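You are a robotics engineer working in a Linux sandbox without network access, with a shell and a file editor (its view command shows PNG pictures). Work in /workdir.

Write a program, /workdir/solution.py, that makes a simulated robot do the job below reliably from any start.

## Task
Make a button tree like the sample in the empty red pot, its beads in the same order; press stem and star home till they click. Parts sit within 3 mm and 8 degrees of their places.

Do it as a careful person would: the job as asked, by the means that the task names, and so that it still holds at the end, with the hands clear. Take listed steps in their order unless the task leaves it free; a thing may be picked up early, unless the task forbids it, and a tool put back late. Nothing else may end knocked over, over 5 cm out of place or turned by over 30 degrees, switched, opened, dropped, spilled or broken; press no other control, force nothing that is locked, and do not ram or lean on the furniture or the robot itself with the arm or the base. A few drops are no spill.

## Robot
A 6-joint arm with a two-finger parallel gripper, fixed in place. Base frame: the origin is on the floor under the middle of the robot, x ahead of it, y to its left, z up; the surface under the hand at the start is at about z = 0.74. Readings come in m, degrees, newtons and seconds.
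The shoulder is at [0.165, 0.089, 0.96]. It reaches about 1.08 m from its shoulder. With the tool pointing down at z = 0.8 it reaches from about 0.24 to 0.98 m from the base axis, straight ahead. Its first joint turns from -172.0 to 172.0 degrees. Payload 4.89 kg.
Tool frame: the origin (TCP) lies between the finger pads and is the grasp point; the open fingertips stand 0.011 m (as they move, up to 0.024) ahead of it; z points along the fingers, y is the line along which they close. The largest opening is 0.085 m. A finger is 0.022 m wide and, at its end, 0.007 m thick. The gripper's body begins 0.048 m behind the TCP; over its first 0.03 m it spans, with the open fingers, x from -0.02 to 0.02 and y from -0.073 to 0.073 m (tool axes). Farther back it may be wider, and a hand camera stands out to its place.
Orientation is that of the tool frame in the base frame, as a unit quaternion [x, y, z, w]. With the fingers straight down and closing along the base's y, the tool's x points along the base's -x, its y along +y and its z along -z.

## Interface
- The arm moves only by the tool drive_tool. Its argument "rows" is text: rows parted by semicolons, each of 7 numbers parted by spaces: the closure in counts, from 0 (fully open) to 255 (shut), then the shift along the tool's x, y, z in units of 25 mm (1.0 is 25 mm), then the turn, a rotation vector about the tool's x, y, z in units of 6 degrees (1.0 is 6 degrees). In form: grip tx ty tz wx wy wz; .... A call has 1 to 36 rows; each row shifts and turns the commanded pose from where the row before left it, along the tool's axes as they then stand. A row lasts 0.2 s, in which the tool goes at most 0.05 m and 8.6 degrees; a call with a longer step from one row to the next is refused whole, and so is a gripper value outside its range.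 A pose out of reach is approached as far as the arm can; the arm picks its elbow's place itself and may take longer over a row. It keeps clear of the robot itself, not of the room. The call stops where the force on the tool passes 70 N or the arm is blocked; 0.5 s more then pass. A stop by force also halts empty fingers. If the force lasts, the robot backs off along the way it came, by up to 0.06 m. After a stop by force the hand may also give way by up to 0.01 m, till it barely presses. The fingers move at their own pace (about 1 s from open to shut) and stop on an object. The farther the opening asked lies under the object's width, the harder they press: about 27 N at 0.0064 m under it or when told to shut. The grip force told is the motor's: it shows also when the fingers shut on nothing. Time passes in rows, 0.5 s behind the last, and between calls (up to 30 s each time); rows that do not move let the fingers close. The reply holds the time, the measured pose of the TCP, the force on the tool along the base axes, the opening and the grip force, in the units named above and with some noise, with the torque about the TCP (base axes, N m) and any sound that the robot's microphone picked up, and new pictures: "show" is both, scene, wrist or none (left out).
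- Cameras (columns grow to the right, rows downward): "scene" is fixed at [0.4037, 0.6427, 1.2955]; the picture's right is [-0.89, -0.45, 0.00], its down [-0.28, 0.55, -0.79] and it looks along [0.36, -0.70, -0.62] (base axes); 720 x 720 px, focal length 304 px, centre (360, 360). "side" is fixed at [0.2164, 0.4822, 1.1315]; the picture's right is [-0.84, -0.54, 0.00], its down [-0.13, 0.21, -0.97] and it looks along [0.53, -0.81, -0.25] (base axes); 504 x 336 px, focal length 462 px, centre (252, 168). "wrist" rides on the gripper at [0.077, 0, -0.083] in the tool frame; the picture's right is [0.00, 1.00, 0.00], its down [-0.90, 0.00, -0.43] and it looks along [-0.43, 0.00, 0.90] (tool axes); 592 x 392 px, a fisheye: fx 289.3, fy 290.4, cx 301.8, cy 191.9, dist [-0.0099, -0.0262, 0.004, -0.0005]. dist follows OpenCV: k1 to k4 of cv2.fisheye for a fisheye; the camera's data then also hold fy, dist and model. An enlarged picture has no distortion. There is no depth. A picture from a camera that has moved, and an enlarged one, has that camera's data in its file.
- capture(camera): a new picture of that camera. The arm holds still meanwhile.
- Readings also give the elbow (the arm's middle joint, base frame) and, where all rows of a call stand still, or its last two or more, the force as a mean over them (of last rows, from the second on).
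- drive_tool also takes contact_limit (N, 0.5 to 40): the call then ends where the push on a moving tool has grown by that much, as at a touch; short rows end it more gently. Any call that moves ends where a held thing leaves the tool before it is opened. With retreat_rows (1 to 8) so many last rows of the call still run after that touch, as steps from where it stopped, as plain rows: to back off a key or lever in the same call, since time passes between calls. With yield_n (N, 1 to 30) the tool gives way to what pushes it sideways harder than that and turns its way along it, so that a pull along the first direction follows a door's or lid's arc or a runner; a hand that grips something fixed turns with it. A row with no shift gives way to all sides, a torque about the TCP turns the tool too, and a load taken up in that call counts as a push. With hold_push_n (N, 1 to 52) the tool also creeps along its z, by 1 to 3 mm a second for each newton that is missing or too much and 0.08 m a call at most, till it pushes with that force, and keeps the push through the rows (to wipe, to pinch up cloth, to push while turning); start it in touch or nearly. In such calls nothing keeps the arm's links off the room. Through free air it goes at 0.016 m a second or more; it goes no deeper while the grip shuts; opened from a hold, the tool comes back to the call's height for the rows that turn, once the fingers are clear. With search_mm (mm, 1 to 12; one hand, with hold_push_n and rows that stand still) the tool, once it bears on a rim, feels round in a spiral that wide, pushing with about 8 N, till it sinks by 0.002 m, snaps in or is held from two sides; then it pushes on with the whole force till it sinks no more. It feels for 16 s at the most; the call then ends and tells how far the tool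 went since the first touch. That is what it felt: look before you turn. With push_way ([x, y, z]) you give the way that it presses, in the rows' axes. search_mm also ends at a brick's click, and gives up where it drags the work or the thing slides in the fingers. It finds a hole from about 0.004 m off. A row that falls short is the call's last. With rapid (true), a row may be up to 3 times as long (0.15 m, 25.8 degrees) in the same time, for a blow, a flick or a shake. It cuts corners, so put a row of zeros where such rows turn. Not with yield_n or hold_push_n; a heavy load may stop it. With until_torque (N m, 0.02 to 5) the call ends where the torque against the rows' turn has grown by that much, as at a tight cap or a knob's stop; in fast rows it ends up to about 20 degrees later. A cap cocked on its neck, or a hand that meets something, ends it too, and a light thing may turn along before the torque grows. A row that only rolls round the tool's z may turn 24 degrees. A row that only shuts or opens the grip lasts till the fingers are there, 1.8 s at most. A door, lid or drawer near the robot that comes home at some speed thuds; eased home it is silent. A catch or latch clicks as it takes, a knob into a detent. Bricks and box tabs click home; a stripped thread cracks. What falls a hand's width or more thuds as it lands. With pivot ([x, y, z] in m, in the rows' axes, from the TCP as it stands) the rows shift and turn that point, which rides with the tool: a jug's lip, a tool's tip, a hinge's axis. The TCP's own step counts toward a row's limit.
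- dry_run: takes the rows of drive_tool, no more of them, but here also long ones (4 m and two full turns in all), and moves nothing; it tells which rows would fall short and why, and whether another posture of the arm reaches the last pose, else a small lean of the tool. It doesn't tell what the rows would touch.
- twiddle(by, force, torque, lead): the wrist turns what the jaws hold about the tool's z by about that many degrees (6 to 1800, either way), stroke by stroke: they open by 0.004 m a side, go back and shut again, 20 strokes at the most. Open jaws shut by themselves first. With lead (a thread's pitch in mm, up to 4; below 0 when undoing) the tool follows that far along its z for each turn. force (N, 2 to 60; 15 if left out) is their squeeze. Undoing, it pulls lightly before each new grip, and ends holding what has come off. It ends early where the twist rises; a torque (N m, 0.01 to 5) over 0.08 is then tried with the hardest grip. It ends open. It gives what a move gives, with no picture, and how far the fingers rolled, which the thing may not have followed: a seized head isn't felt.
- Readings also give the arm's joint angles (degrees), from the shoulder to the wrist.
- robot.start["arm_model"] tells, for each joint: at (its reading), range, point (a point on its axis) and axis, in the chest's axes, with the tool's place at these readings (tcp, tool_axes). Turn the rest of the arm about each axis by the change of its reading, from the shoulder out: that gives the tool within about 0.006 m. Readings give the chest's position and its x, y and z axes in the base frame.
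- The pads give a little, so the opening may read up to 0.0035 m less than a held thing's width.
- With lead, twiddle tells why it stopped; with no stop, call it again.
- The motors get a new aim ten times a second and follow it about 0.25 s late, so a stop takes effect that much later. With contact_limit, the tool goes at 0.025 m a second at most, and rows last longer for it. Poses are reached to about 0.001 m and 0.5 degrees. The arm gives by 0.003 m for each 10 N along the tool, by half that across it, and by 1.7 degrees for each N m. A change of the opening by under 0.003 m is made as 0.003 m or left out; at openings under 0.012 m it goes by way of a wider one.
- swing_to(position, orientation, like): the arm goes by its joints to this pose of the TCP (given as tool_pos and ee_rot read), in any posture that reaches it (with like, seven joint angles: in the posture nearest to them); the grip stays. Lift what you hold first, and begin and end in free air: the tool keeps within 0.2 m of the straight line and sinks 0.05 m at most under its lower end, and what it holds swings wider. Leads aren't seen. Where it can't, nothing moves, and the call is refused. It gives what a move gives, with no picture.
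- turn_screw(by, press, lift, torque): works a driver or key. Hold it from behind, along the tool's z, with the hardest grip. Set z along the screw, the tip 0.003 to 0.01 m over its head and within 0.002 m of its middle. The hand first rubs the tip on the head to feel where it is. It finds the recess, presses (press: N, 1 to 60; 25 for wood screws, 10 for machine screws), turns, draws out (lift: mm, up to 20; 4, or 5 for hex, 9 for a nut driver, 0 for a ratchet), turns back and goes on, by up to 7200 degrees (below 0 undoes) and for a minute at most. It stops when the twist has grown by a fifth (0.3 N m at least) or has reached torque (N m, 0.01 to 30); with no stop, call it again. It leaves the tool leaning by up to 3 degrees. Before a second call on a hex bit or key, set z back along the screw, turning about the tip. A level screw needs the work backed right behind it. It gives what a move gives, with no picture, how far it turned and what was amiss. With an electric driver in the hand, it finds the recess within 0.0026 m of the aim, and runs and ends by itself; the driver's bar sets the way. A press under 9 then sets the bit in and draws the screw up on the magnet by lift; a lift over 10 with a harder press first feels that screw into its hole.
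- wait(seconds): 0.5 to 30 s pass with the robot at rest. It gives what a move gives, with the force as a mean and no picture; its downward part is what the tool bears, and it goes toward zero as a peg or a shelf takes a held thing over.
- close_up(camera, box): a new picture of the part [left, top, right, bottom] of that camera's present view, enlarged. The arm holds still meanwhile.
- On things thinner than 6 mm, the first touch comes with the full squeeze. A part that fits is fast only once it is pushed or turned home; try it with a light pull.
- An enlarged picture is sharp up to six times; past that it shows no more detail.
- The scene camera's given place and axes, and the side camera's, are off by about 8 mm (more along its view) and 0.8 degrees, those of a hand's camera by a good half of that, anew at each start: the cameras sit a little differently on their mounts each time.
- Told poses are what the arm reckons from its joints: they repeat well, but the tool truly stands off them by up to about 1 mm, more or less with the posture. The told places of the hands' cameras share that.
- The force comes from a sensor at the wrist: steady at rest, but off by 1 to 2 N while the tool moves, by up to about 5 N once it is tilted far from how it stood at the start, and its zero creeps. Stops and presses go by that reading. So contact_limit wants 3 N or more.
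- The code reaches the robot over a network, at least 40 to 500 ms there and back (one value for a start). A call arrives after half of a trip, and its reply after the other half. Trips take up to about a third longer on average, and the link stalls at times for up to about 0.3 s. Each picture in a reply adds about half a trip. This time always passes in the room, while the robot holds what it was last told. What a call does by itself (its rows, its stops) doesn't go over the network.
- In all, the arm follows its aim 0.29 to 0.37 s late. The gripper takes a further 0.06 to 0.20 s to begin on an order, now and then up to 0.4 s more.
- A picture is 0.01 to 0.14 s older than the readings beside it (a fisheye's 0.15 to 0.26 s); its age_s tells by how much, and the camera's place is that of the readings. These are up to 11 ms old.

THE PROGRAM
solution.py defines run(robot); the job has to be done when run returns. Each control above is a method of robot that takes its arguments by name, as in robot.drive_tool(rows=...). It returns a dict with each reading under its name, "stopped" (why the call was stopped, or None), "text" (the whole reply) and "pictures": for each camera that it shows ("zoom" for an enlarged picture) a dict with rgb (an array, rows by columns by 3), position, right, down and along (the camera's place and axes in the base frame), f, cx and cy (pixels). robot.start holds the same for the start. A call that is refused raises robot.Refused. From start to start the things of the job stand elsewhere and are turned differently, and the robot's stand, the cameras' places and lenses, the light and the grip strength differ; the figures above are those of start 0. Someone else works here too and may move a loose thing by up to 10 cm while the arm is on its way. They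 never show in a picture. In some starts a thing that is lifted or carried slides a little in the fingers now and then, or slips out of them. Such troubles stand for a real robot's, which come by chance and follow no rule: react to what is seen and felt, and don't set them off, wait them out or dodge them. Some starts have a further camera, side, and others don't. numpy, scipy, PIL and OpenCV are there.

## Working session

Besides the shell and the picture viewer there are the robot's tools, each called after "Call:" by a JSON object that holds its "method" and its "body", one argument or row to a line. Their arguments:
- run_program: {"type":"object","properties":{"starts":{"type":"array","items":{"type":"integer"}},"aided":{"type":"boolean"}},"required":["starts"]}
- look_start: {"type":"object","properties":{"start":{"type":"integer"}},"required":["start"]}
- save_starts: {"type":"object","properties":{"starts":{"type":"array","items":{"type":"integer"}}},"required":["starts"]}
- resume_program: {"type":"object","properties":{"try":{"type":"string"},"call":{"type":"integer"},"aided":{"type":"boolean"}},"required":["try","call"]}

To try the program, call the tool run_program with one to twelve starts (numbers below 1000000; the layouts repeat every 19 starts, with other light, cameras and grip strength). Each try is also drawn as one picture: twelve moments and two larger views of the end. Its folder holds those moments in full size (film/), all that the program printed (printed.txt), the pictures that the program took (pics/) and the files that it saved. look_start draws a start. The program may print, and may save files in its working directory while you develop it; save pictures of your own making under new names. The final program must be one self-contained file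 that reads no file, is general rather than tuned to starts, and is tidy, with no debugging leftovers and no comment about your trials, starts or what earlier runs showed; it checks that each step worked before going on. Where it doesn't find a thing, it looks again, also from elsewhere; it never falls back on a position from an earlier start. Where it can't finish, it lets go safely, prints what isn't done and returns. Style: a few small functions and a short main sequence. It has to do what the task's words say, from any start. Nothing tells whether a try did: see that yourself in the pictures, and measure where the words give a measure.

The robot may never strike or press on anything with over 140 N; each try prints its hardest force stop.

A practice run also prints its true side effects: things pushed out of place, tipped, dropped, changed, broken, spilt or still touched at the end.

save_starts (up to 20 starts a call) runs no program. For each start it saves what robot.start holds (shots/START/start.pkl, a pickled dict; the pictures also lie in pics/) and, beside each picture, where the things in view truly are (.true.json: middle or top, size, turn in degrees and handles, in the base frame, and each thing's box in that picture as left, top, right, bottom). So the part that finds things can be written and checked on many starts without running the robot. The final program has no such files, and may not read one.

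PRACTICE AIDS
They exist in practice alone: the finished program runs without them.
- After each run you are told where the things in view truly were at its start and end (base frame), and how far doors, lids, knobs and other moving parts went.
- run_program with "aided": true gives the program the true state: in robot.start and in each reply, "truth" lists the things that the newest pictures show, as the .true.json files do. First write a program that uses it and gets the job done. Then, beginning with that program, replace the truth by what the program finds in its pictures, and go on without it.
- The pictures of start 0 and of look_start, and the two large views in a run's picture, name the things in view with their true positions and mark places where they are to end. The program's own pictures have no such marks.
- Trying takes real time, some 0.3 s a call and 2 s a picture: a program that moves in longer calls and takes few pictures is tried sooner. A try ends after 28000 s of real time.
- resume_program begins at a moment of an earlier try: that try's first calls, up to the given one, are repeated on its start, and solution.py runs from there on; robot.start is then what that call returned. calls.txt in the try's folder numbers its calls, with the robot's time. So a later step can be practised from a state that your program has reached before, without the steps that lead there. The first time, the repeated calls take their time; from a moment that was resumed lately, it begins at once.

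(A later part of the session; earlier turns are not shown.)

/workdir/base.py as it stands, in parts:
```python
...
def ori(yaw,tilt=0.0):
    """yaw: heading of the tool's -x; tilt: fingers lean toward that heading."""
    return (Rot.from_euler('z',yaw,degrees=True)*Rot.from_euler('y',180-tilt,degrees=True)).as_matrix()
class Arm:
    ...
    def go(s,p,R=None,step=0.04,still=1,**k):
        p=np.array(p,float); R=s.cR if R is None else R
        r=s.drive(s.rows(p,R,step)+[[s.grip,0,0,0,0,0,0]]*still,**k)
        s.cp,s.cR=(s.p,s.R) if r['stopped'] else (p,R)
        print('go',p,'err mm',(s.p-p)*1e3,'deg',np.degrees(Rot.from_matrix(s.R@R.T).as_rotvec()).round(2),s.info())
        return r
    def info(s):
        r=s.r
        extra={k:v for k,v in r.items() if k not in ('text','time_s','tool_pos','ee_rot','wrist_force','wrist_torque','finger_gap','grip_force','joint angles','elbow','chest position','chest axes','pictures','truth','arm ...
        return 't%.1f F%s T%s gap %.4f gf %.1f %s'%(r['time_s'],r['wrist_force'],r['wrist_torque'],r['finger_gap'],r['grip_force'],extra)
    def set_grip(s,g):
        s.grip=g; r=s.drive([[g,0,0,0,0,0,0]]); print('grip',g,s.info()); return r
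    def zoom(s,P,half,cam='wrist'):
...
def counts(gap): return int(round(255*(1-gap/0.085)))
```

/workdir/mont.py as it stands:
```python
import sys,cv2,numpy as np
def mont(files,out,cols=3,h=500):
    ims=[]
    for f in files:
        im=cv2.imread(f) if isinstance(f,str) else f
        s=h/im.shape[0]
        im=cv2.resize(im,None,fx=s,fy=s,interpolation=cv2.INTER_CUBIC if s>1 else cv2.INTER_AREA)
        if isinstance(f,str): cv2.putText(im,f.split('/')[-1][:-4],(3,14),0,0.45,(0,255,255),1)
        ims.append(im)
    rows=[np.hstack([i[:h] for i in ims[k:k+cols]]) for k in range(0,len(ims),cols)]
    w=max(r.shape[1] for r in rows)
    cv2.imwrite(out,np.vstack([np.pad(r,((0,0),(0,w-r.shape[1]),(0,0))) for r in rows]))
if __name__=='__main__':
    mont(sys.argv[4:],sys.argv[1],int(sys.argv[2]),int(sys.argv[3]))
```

```bash
cd /workdir; d=$(ls -d runs/* | tail -1); grep -E "stopped|heard|=====|LOST" $d/printed.txt | sed 's/ T\[[^]]*\]//; s/deg \[[^]]*\]//' | cut -c1-420; ls $d/pics | grep png | tr '\n' ' ' | cut -c1-1500
```

```text
{'stopped': None, 'text': 'would fall short: row 1 (row 1: joint 3 at its end (1 is at the shoulder); short by 0.231 m and 0.0 degrees; no clear posture reaches the last pose from here)', 'would fall short': 'row 1 (row 1: joint 3 at its end (1 is at the shoulder); short by 0.231 m and 0.0 degrees; no clear posture reaches the last pose from here)', 'truth': [{'name': 'empty tree pot', 'centre': [0.634, -0.036, 0.763
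go [ 0.6341 -0.0362  0.9252] err mm [0.9 0.1 6.1]  t17.0 F[0.3, 0.3, 1.6] gap 0.0081 gf 38.9 {'stopped': "stopped in row 13: the force on the tool changed by as much as was asked; the commanded pose now lies on the row's line, as far along as the tool got", 'heard': 'snap', 'stopped in row 13': "the force on the tool changed by as much as was asked; the commanded pose now lies on the row's line, as far along as the t
===== trunk reel [ 0.795 -0.175  0.753]
grip 129 t39.1 F[-1.2, 0.1, 0.4] gap 0.0416 gf 0.0 {'mean force': [-1.17, 0.35, 0.4], 'heard': 'thud'}
===== largest tree button [ 0.4   -0.123  0.745]
===== barrel bead [0.846 0.096 0.748]
===== large tree button [0.493 0.045 0.745]
===== barrel bead [0.832 0.022 0.748]
===== medium tree button [ 0.772 -0.006  0.745]
===== barrel bead [ 0.51  -0.044  0.748]
===== small tree button [ 0.726 -0.189  0.744]
===== barrel bead [ 0.693 -0.128  0.748]
===== smallest tree button [ 0.888 -0.352  0.744]
go [ 0.888 -0.352  1.02 ] err mm [-56.6  87.8   4.3]  t209.8 F[-1.2, -0.5, 0.3] gap 0.0488 gf 0.1 {'stopped': 'stopped in row 10: the arm was blocked; the commanded pose is now the measured one', 'the forearm leant on something, up to 51 N': '', 'stops so far': 1, 'stopped in row 10': 'the arm was blocked; the commanded pose is now the measured one'}
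go [ 0.888  -0.352   0.8153] err mm [-50.2     78.4    184.0087]  t211.0 F[0.3, 0.0, 0.4] gap 0.0488 gf 0.0 {'stopped': 'stopped in row 3: the arm was blocked; the commanded pose is now the measured one', 'the forearm leant on something, up to 45 N': '', 'stops so far': 2, 'stopped in row 3': 'the arm was blocked; the commanded pose is now the measured one'}
go [ 0.888  -0.352   0.7653] err mm [-42.7     76.8    218.6087]  t212.5 F[-0.7, 1.1, 0.8] gap 0.0488 gf 0.0 {'stopped': 'stopped in row 4: the arm was blocked (forearm on something outside); the commanded pose is now the measured one', 'the forearm leant on something, up to 67 N': '', 'hardest press of base, trunk or arm so far': '52 N', 'stops so far': 3, 'stopped in row 4': 'the arm was blocked (forearm on somethi
go [ 0.888 -0.352  1.02 ] err mm [-40.6  87.3 -35.4]  t216.2 F[-0.8, 0.0, 0.3] gap 0.0000 gf 30.8 {'stopped': 'stopped in row 2: the arm was blocked; the commanded pose is now the measured one', 'the forearm leant on something, up to 41 N': '', 'hardest press of base, trunk or arm so far': '52 N', 'stops so far': 4, 'stopped in row 2': 'the arm was blocked; the commanded pose is now the measured one'}
LOST
===== barrel bead [0.64  0.054 0.748]
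go [ 0.6354 -0.0386  0.9731] err mm [ 0.4 -0.5  5.5]  t277.5 F[-1.0, 0.6, 12.8] gap 0.0100 gf 39.1 {'mean force': [-0.98, 0.62, 12.78], 'heard': 'snap', 'hardest press of base, trunk or arm so far': '52 N', 'stops so far': 4}
000_scene.png 000_side.png 000_wrist.png 001_scene.png 001_wrist.png 003_wrist.png 007_wrist.png 008_wrist.png 011_wrist.png 013_wrist.png 015_wrist.png 017_zoom.png 021_zoom.png 022_wrist.png 023_zoom.png 024_wrist.png 027_zoom.png 029_zoom.png 032_wrist.png 033_wrist.png 036_zoom.png 040_zoom.png 041_wrist.png 042_zoom.png 043_wrist.png 046_zoom.png 049_zoom.png 051_wrist.png 052_wrist.png 055_zoom.png 059_zoom.png 060_wrist.png 061_zoom.png 062_wrist.png 065_zoom.png 068_zoom.png 070_wrist.png 071_wrist.png 074_zoom.png 077_zoom.png 078_wrist.png 080_zoom.png 081_wrist.png 083_zoom.png 086_zoom.png 088_wrist.png 089_wrist.png 092_zoom.png 095_zoom.png 096_wrist.png 098_zoom.png 099_wrist.png 101_zoom.png 104_zoom.png 106_wrist.png 107_wrist.png 110_zoom.png 113_zoom.png 114_wrist.png 115_zoom.png 117_wrist.png 119_zoom.png 121_zoom.png 124_wrist.png 125_wrist.png 127_zoom.png 131_zoom.png 132_wrist.png 133_zoom.png 134_wrist.png 136_zoom.png 139_zoom.png 141_wrist.png 142_wrist.png 144_zoom.png 148_zoom.png 149_wrist.png 150_zoom.png 151_wrist.png 153_zoom.png 156_zoom.png 158_wrist.png 159_wrist.png 161_zoom.png 165_zoom.png 166_wrist.png 167_zoom.png 168_wrist.png 170_zoom.png 172_zoom.png 175_wrist.png 176_wrist.png 178_zoom.png 181_zoom.png 182_wrist.png 184_zoom.png 185_wrist.png 186_wrist.png 188_zoom.png 191_zoom.png 192_wrist.png 194_zoom.png 195_wrist.png 197_zoom.png 199_zoom.png 201_wrist.png 202_wrist.png 203_zoom.png 206_zoom.png 208_zoom.png 210_wrist.png 211
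```

View /workdir/runs/005_start4/film.png

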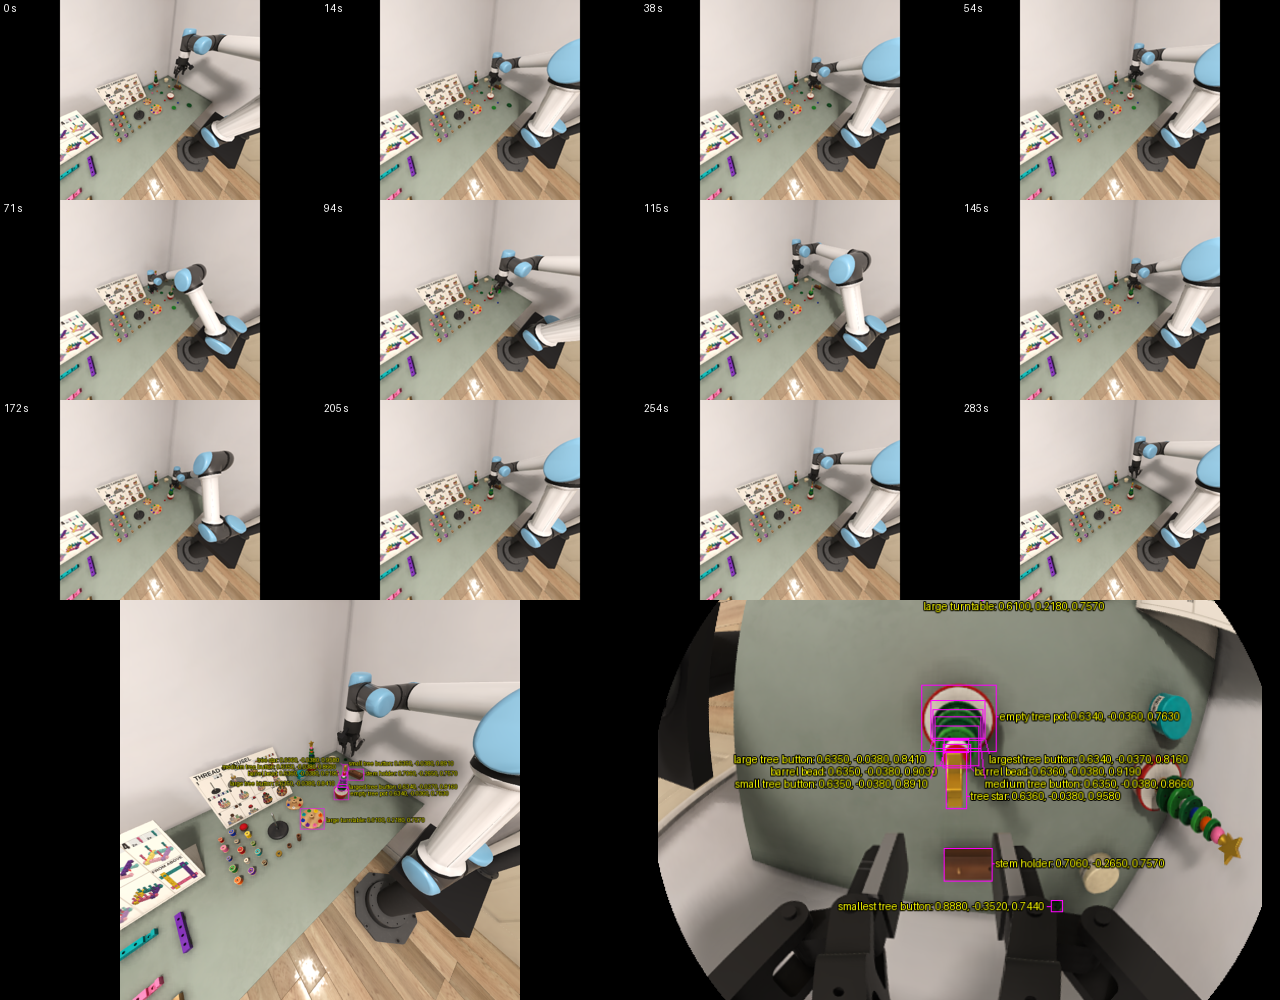

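```bash
cd /workdir; cat > vis.py <<'E'
import numpy as np,cv2,json
def load(path):
    c=json.load(open(path+'.json')); c={k:(np.array(v) if isinstance(v,list) else v) for k,v in c.items()}
    c['rgb']=cv2.imread(path+'.png')[:,:,::-1].copy(); return c
def project(c,P):
    v=(np.asarray(P)-c['position'])@np.array([c['right'],c['down'],c['along']]).T
    if c.get('model')=='fisheye':
        r=np.hypot(v[...,0],v[...,1])+1e-12; th=np.arctan2(r,v[...,2]); k=c['dist']
        d=th*(1+k[0]*th**2+k[1]*th**4+k[2]*th**6+k[3]*th**8)/r
        return np.stack([v[...,0]*d*c['f']+c['cx'],v[...,1]*d*c['fy']+c['cy']],-1)
    return v[...,:2]/v[...,2:]*c['f']+[c['cx'],c['cy']]
def top(c,x0=0.1,x1=1.3,y0=-0.75,y1=0.45,res=0.002,z=0.74):
    X,Y=np.meshgrid(np.arange(x1,x0,-res),np.arange(y1,y0,-res),indexing='ij')
    uv=project(c,np.stack([X,Y,0*X+z],-1)).astype(np.float32)
    im=cv2.remap(c['rgb'],uv[...,0],uv[...,1],cv2.INTER_LINEAR)[:,:,::-1].copy()
    for x in np.arange(x0,x1,0.1): cv2.putText(im,'-%.1f'%x,(0,int((x1-x)/res)+4),0,0.4,(0,255,255))
    for y in np.arange(np.ceil(y0*10)/10,y1,0.1): cv2.putText(im,'|%.1f'%y,(int((y1-y)/res)-2,12),0,0.4,(0,255,255))
    return im
E
python3 -c "
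from vis import *
from mont import mont
d='runs/005_start4/pics/'
mont([top(load(d+n)) for n in ['001_wrist','003_wrist','001_scene']],'v/a.png',3,600)
"; cat runs/005_start4/pics/211*.json; ls runs/005_start4/pics | tail -32 | grep png | tr '\n' ' '
```

```text
{"position": [0.6638, -0.1958, 1.1027], "right": [0.9789, 0.2041, 0.0029], "down": [0.1834, -0.8857, 0.4265], "along": [0.0896, -0.417, -0.9045], "f": 952.6, "cx": 299.2, "cy": 74.7, "age_s": 0.175}197_zoom.png 199_zoom.png 201_wrist.png 202_wrist.png 203_zoom.png 206_zoom.png 208_zoom.png 210_wrist.png 211_zoom.png 212_wrist.png 213_zoom.png 215_zoom.png 238_zoom.png 240_scene.png 240_wrist.png 241_zoom.png 
```

View /workdir/v/a.png

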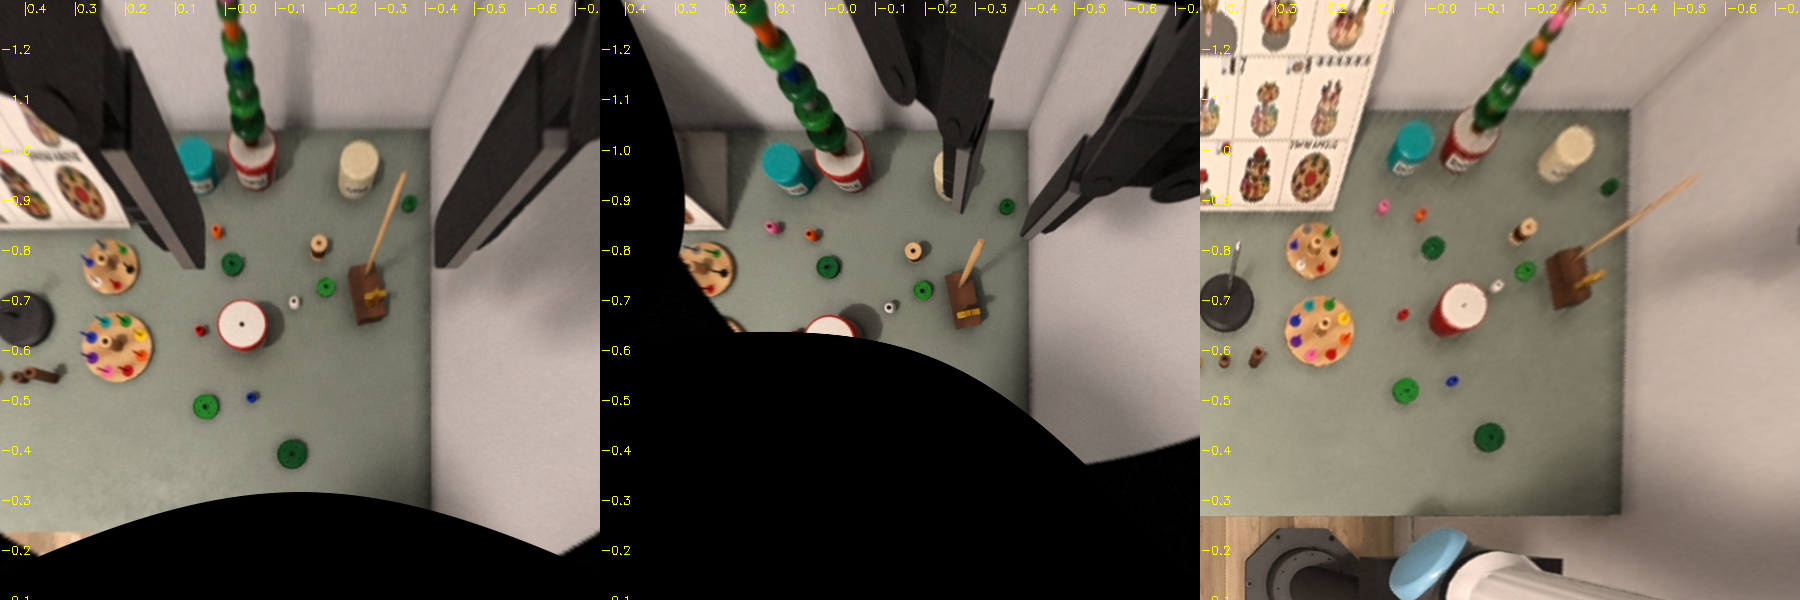

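```bash
cd /workdir; d=runs/005_start4/pics; python3 mont.py v/a.png 5 380 $d/{017,023,027,029,036,042,046,055,061,065,199,203,206,211,215}_zoom.png; python3 mont.py v/b.png 3 440 $d/{213,238,241}_zoom.png
```

```text
(no output)
```

View /workdir/v/a.png

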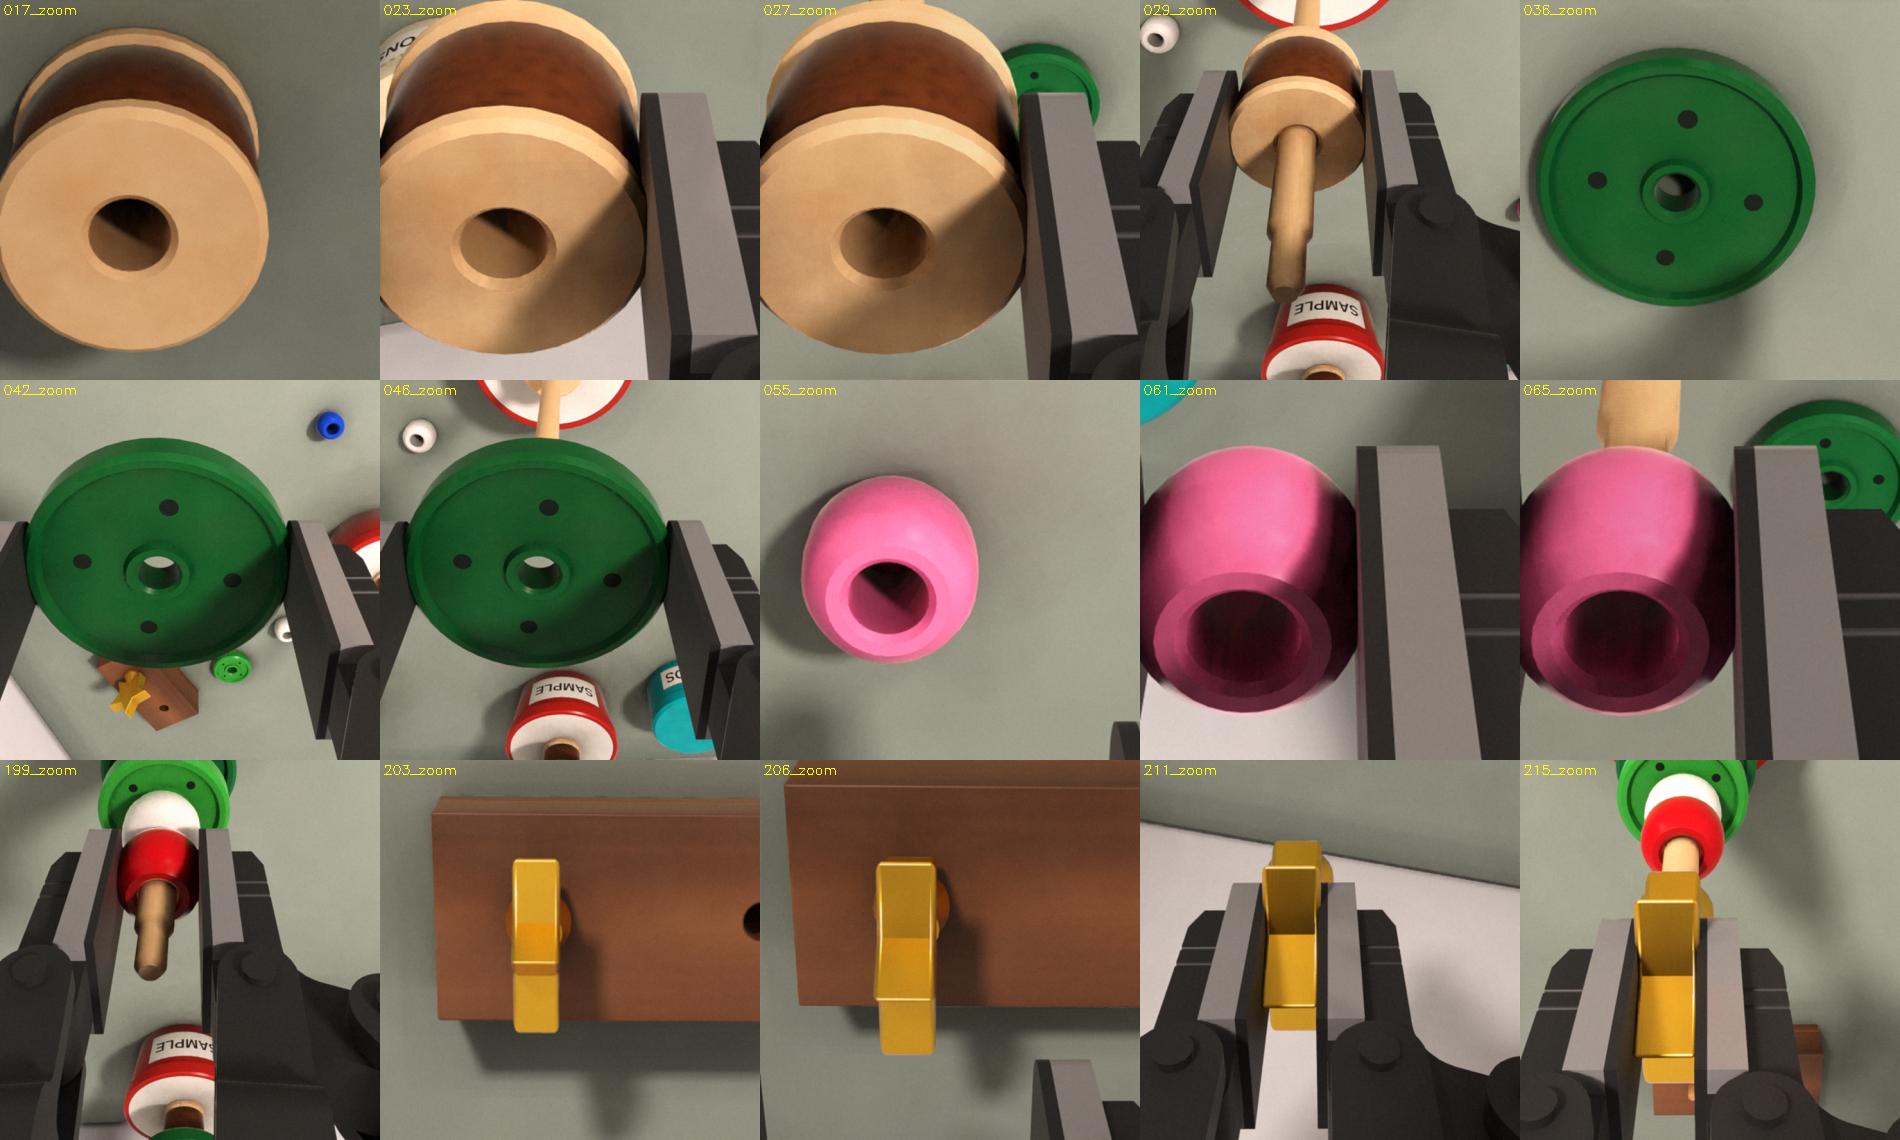

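View /workdir/v/b.png

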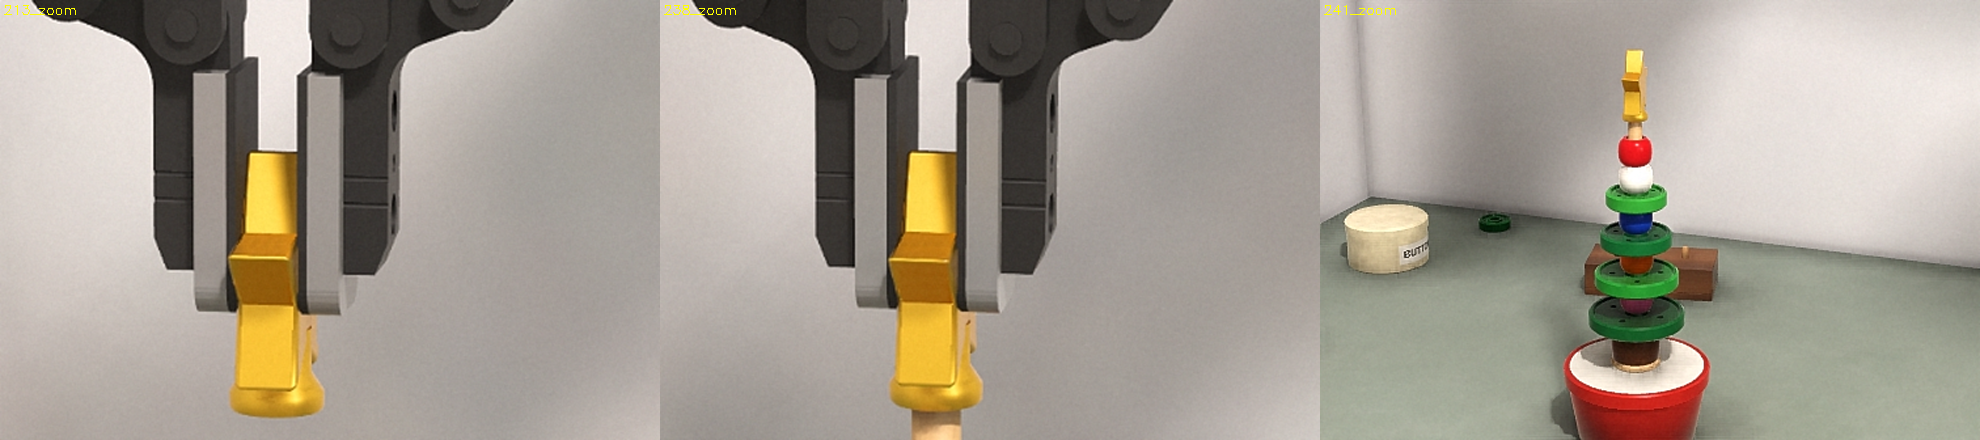

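```bash
cd /workdir; python3 - <<'E'
s=open('base.py').read()
s=s.replace("        print('go',p,'err mm',(s.p-p)*1e3,'deg',np.degrees(Rot.from_matrix(s.R@R.T).as_rotvec()).round(2),s.info())",
"        if r['stopped'] or 'heard' in r: print('go',p,'err mm',((s.p-p)*1e3).round(1),s.info())")
s=s.replace("; print('grip',g,s.info()); return r","; return r")
s=s.replace("if k not in ('text',","if k not in ('mean force','text',")
open('base.py','w').write(s)
E
cat > e3.py <<'E'
def tipz(w): return 0.011+np.sqrt(0.0575**2-(0.037-(0.085-w)/2)**2)-0.044
def near(a,name,p):
    c=[t for t in a.truth if t['name']==name]
    return min(c,key=lambda t:np.linalg.norm(np.array(t['centre'])-p)) if c else None
def rep(a,name,P,tag):
    t=near(a,name,P)
    if t: print('  ',tag,'t%.0f'%a.r['time_s'],t['centre'],'tilt',t['tilt'],'tool',(a.R.T@(np.array(t['centre'])-a.p)*1e3).round(0),'gap',a.r['finger_gap'],a.r['grip_force'])
    return t
def bearing(p): return np.degrees(np.arctan2(p[1],p[0]-0.06))
def run(robot):
    a=Arm(robot); log=[]
    for p,yaw,tilt in [((0.5,0,1.18),0,15),((0.36,-0.15,1.15),0,0),((0.66,-0.2,1.15),0,5),((0.72,0.05,1.15),0,5),((0.62,-0.2,1.15),-70,-10)]:
        a.go(p,ori(yaw,tilt),show='wrist',still=2); log.append(a.r)
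    a.go((0.55,-0.12,1.05),ori(0,35),show='wrist',still=2); log.append(a.r)
    log.append(robot.close_up(camera='wrist',box=[170,50,430,310]))
    pickle.dump(log,open('survey.pkl','wb'))
    T={}
    for r in log:
        for t in r['truth']: T[(t['name'],round(t['centre'][0],2),round(t['centre'][1],2))]=t
    T=list(T.values())
    stem=np.array([t for t in T if t['name']=='tree stem'][0]['centre']); pot=np.array([t for t in T if t['name']=='empty tree pot'][0]['centre'])
    ok=[t for t in T if any(k in t['name'] for k in ('bead','button','reel')) and np.hypot(t['centre'][0]-.06,t['centre'][1])<0.76 and t['centre'][1]>stem[1]+0.1 and np.linalg.norm(np.array(t['centre'][:2])-pot[:2])>0.11]
    for t in (ok*3)[:5]:
        name=t['name']; P=np.array(t['centre']); D,_,H=t['size']; print('==',name,P)
        R=ori(bearing(P)); a.grip=counts(D+0.02)
        a.go([P[0],P[1],1.02],R,show='wrist'); t=rep(a,name,P,'above'); P=np.array(t['centre'])
        if t['tilt']>5: continue
        G=np.array([P[0],P[1],0.7415+max(0,H-0.016)+tipz(D)])
        a.go(G,R); a.set_grip(255)
        a.go([G[0],G[1],1.02],R); a.go([pot[0],pot[1],1.02],ori(bearing(pot)),show='wrist'); rep(a,name,a.p,'carried')
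        a.go([G[0],G[1],1.02],R); a.go(G+[0,0,0.03],R,show='wrist'); rep(a,name,a.p,'back')
        if a.r['finger_gap']>D-0.004: a.go(G,R,contact_limit=5)
        a.set_grip(counts(D+0.02)); a.go([G[0],G[1],1.02],R)
E
cat base.py e3.py > solution.py
```

```text
(no output)
```

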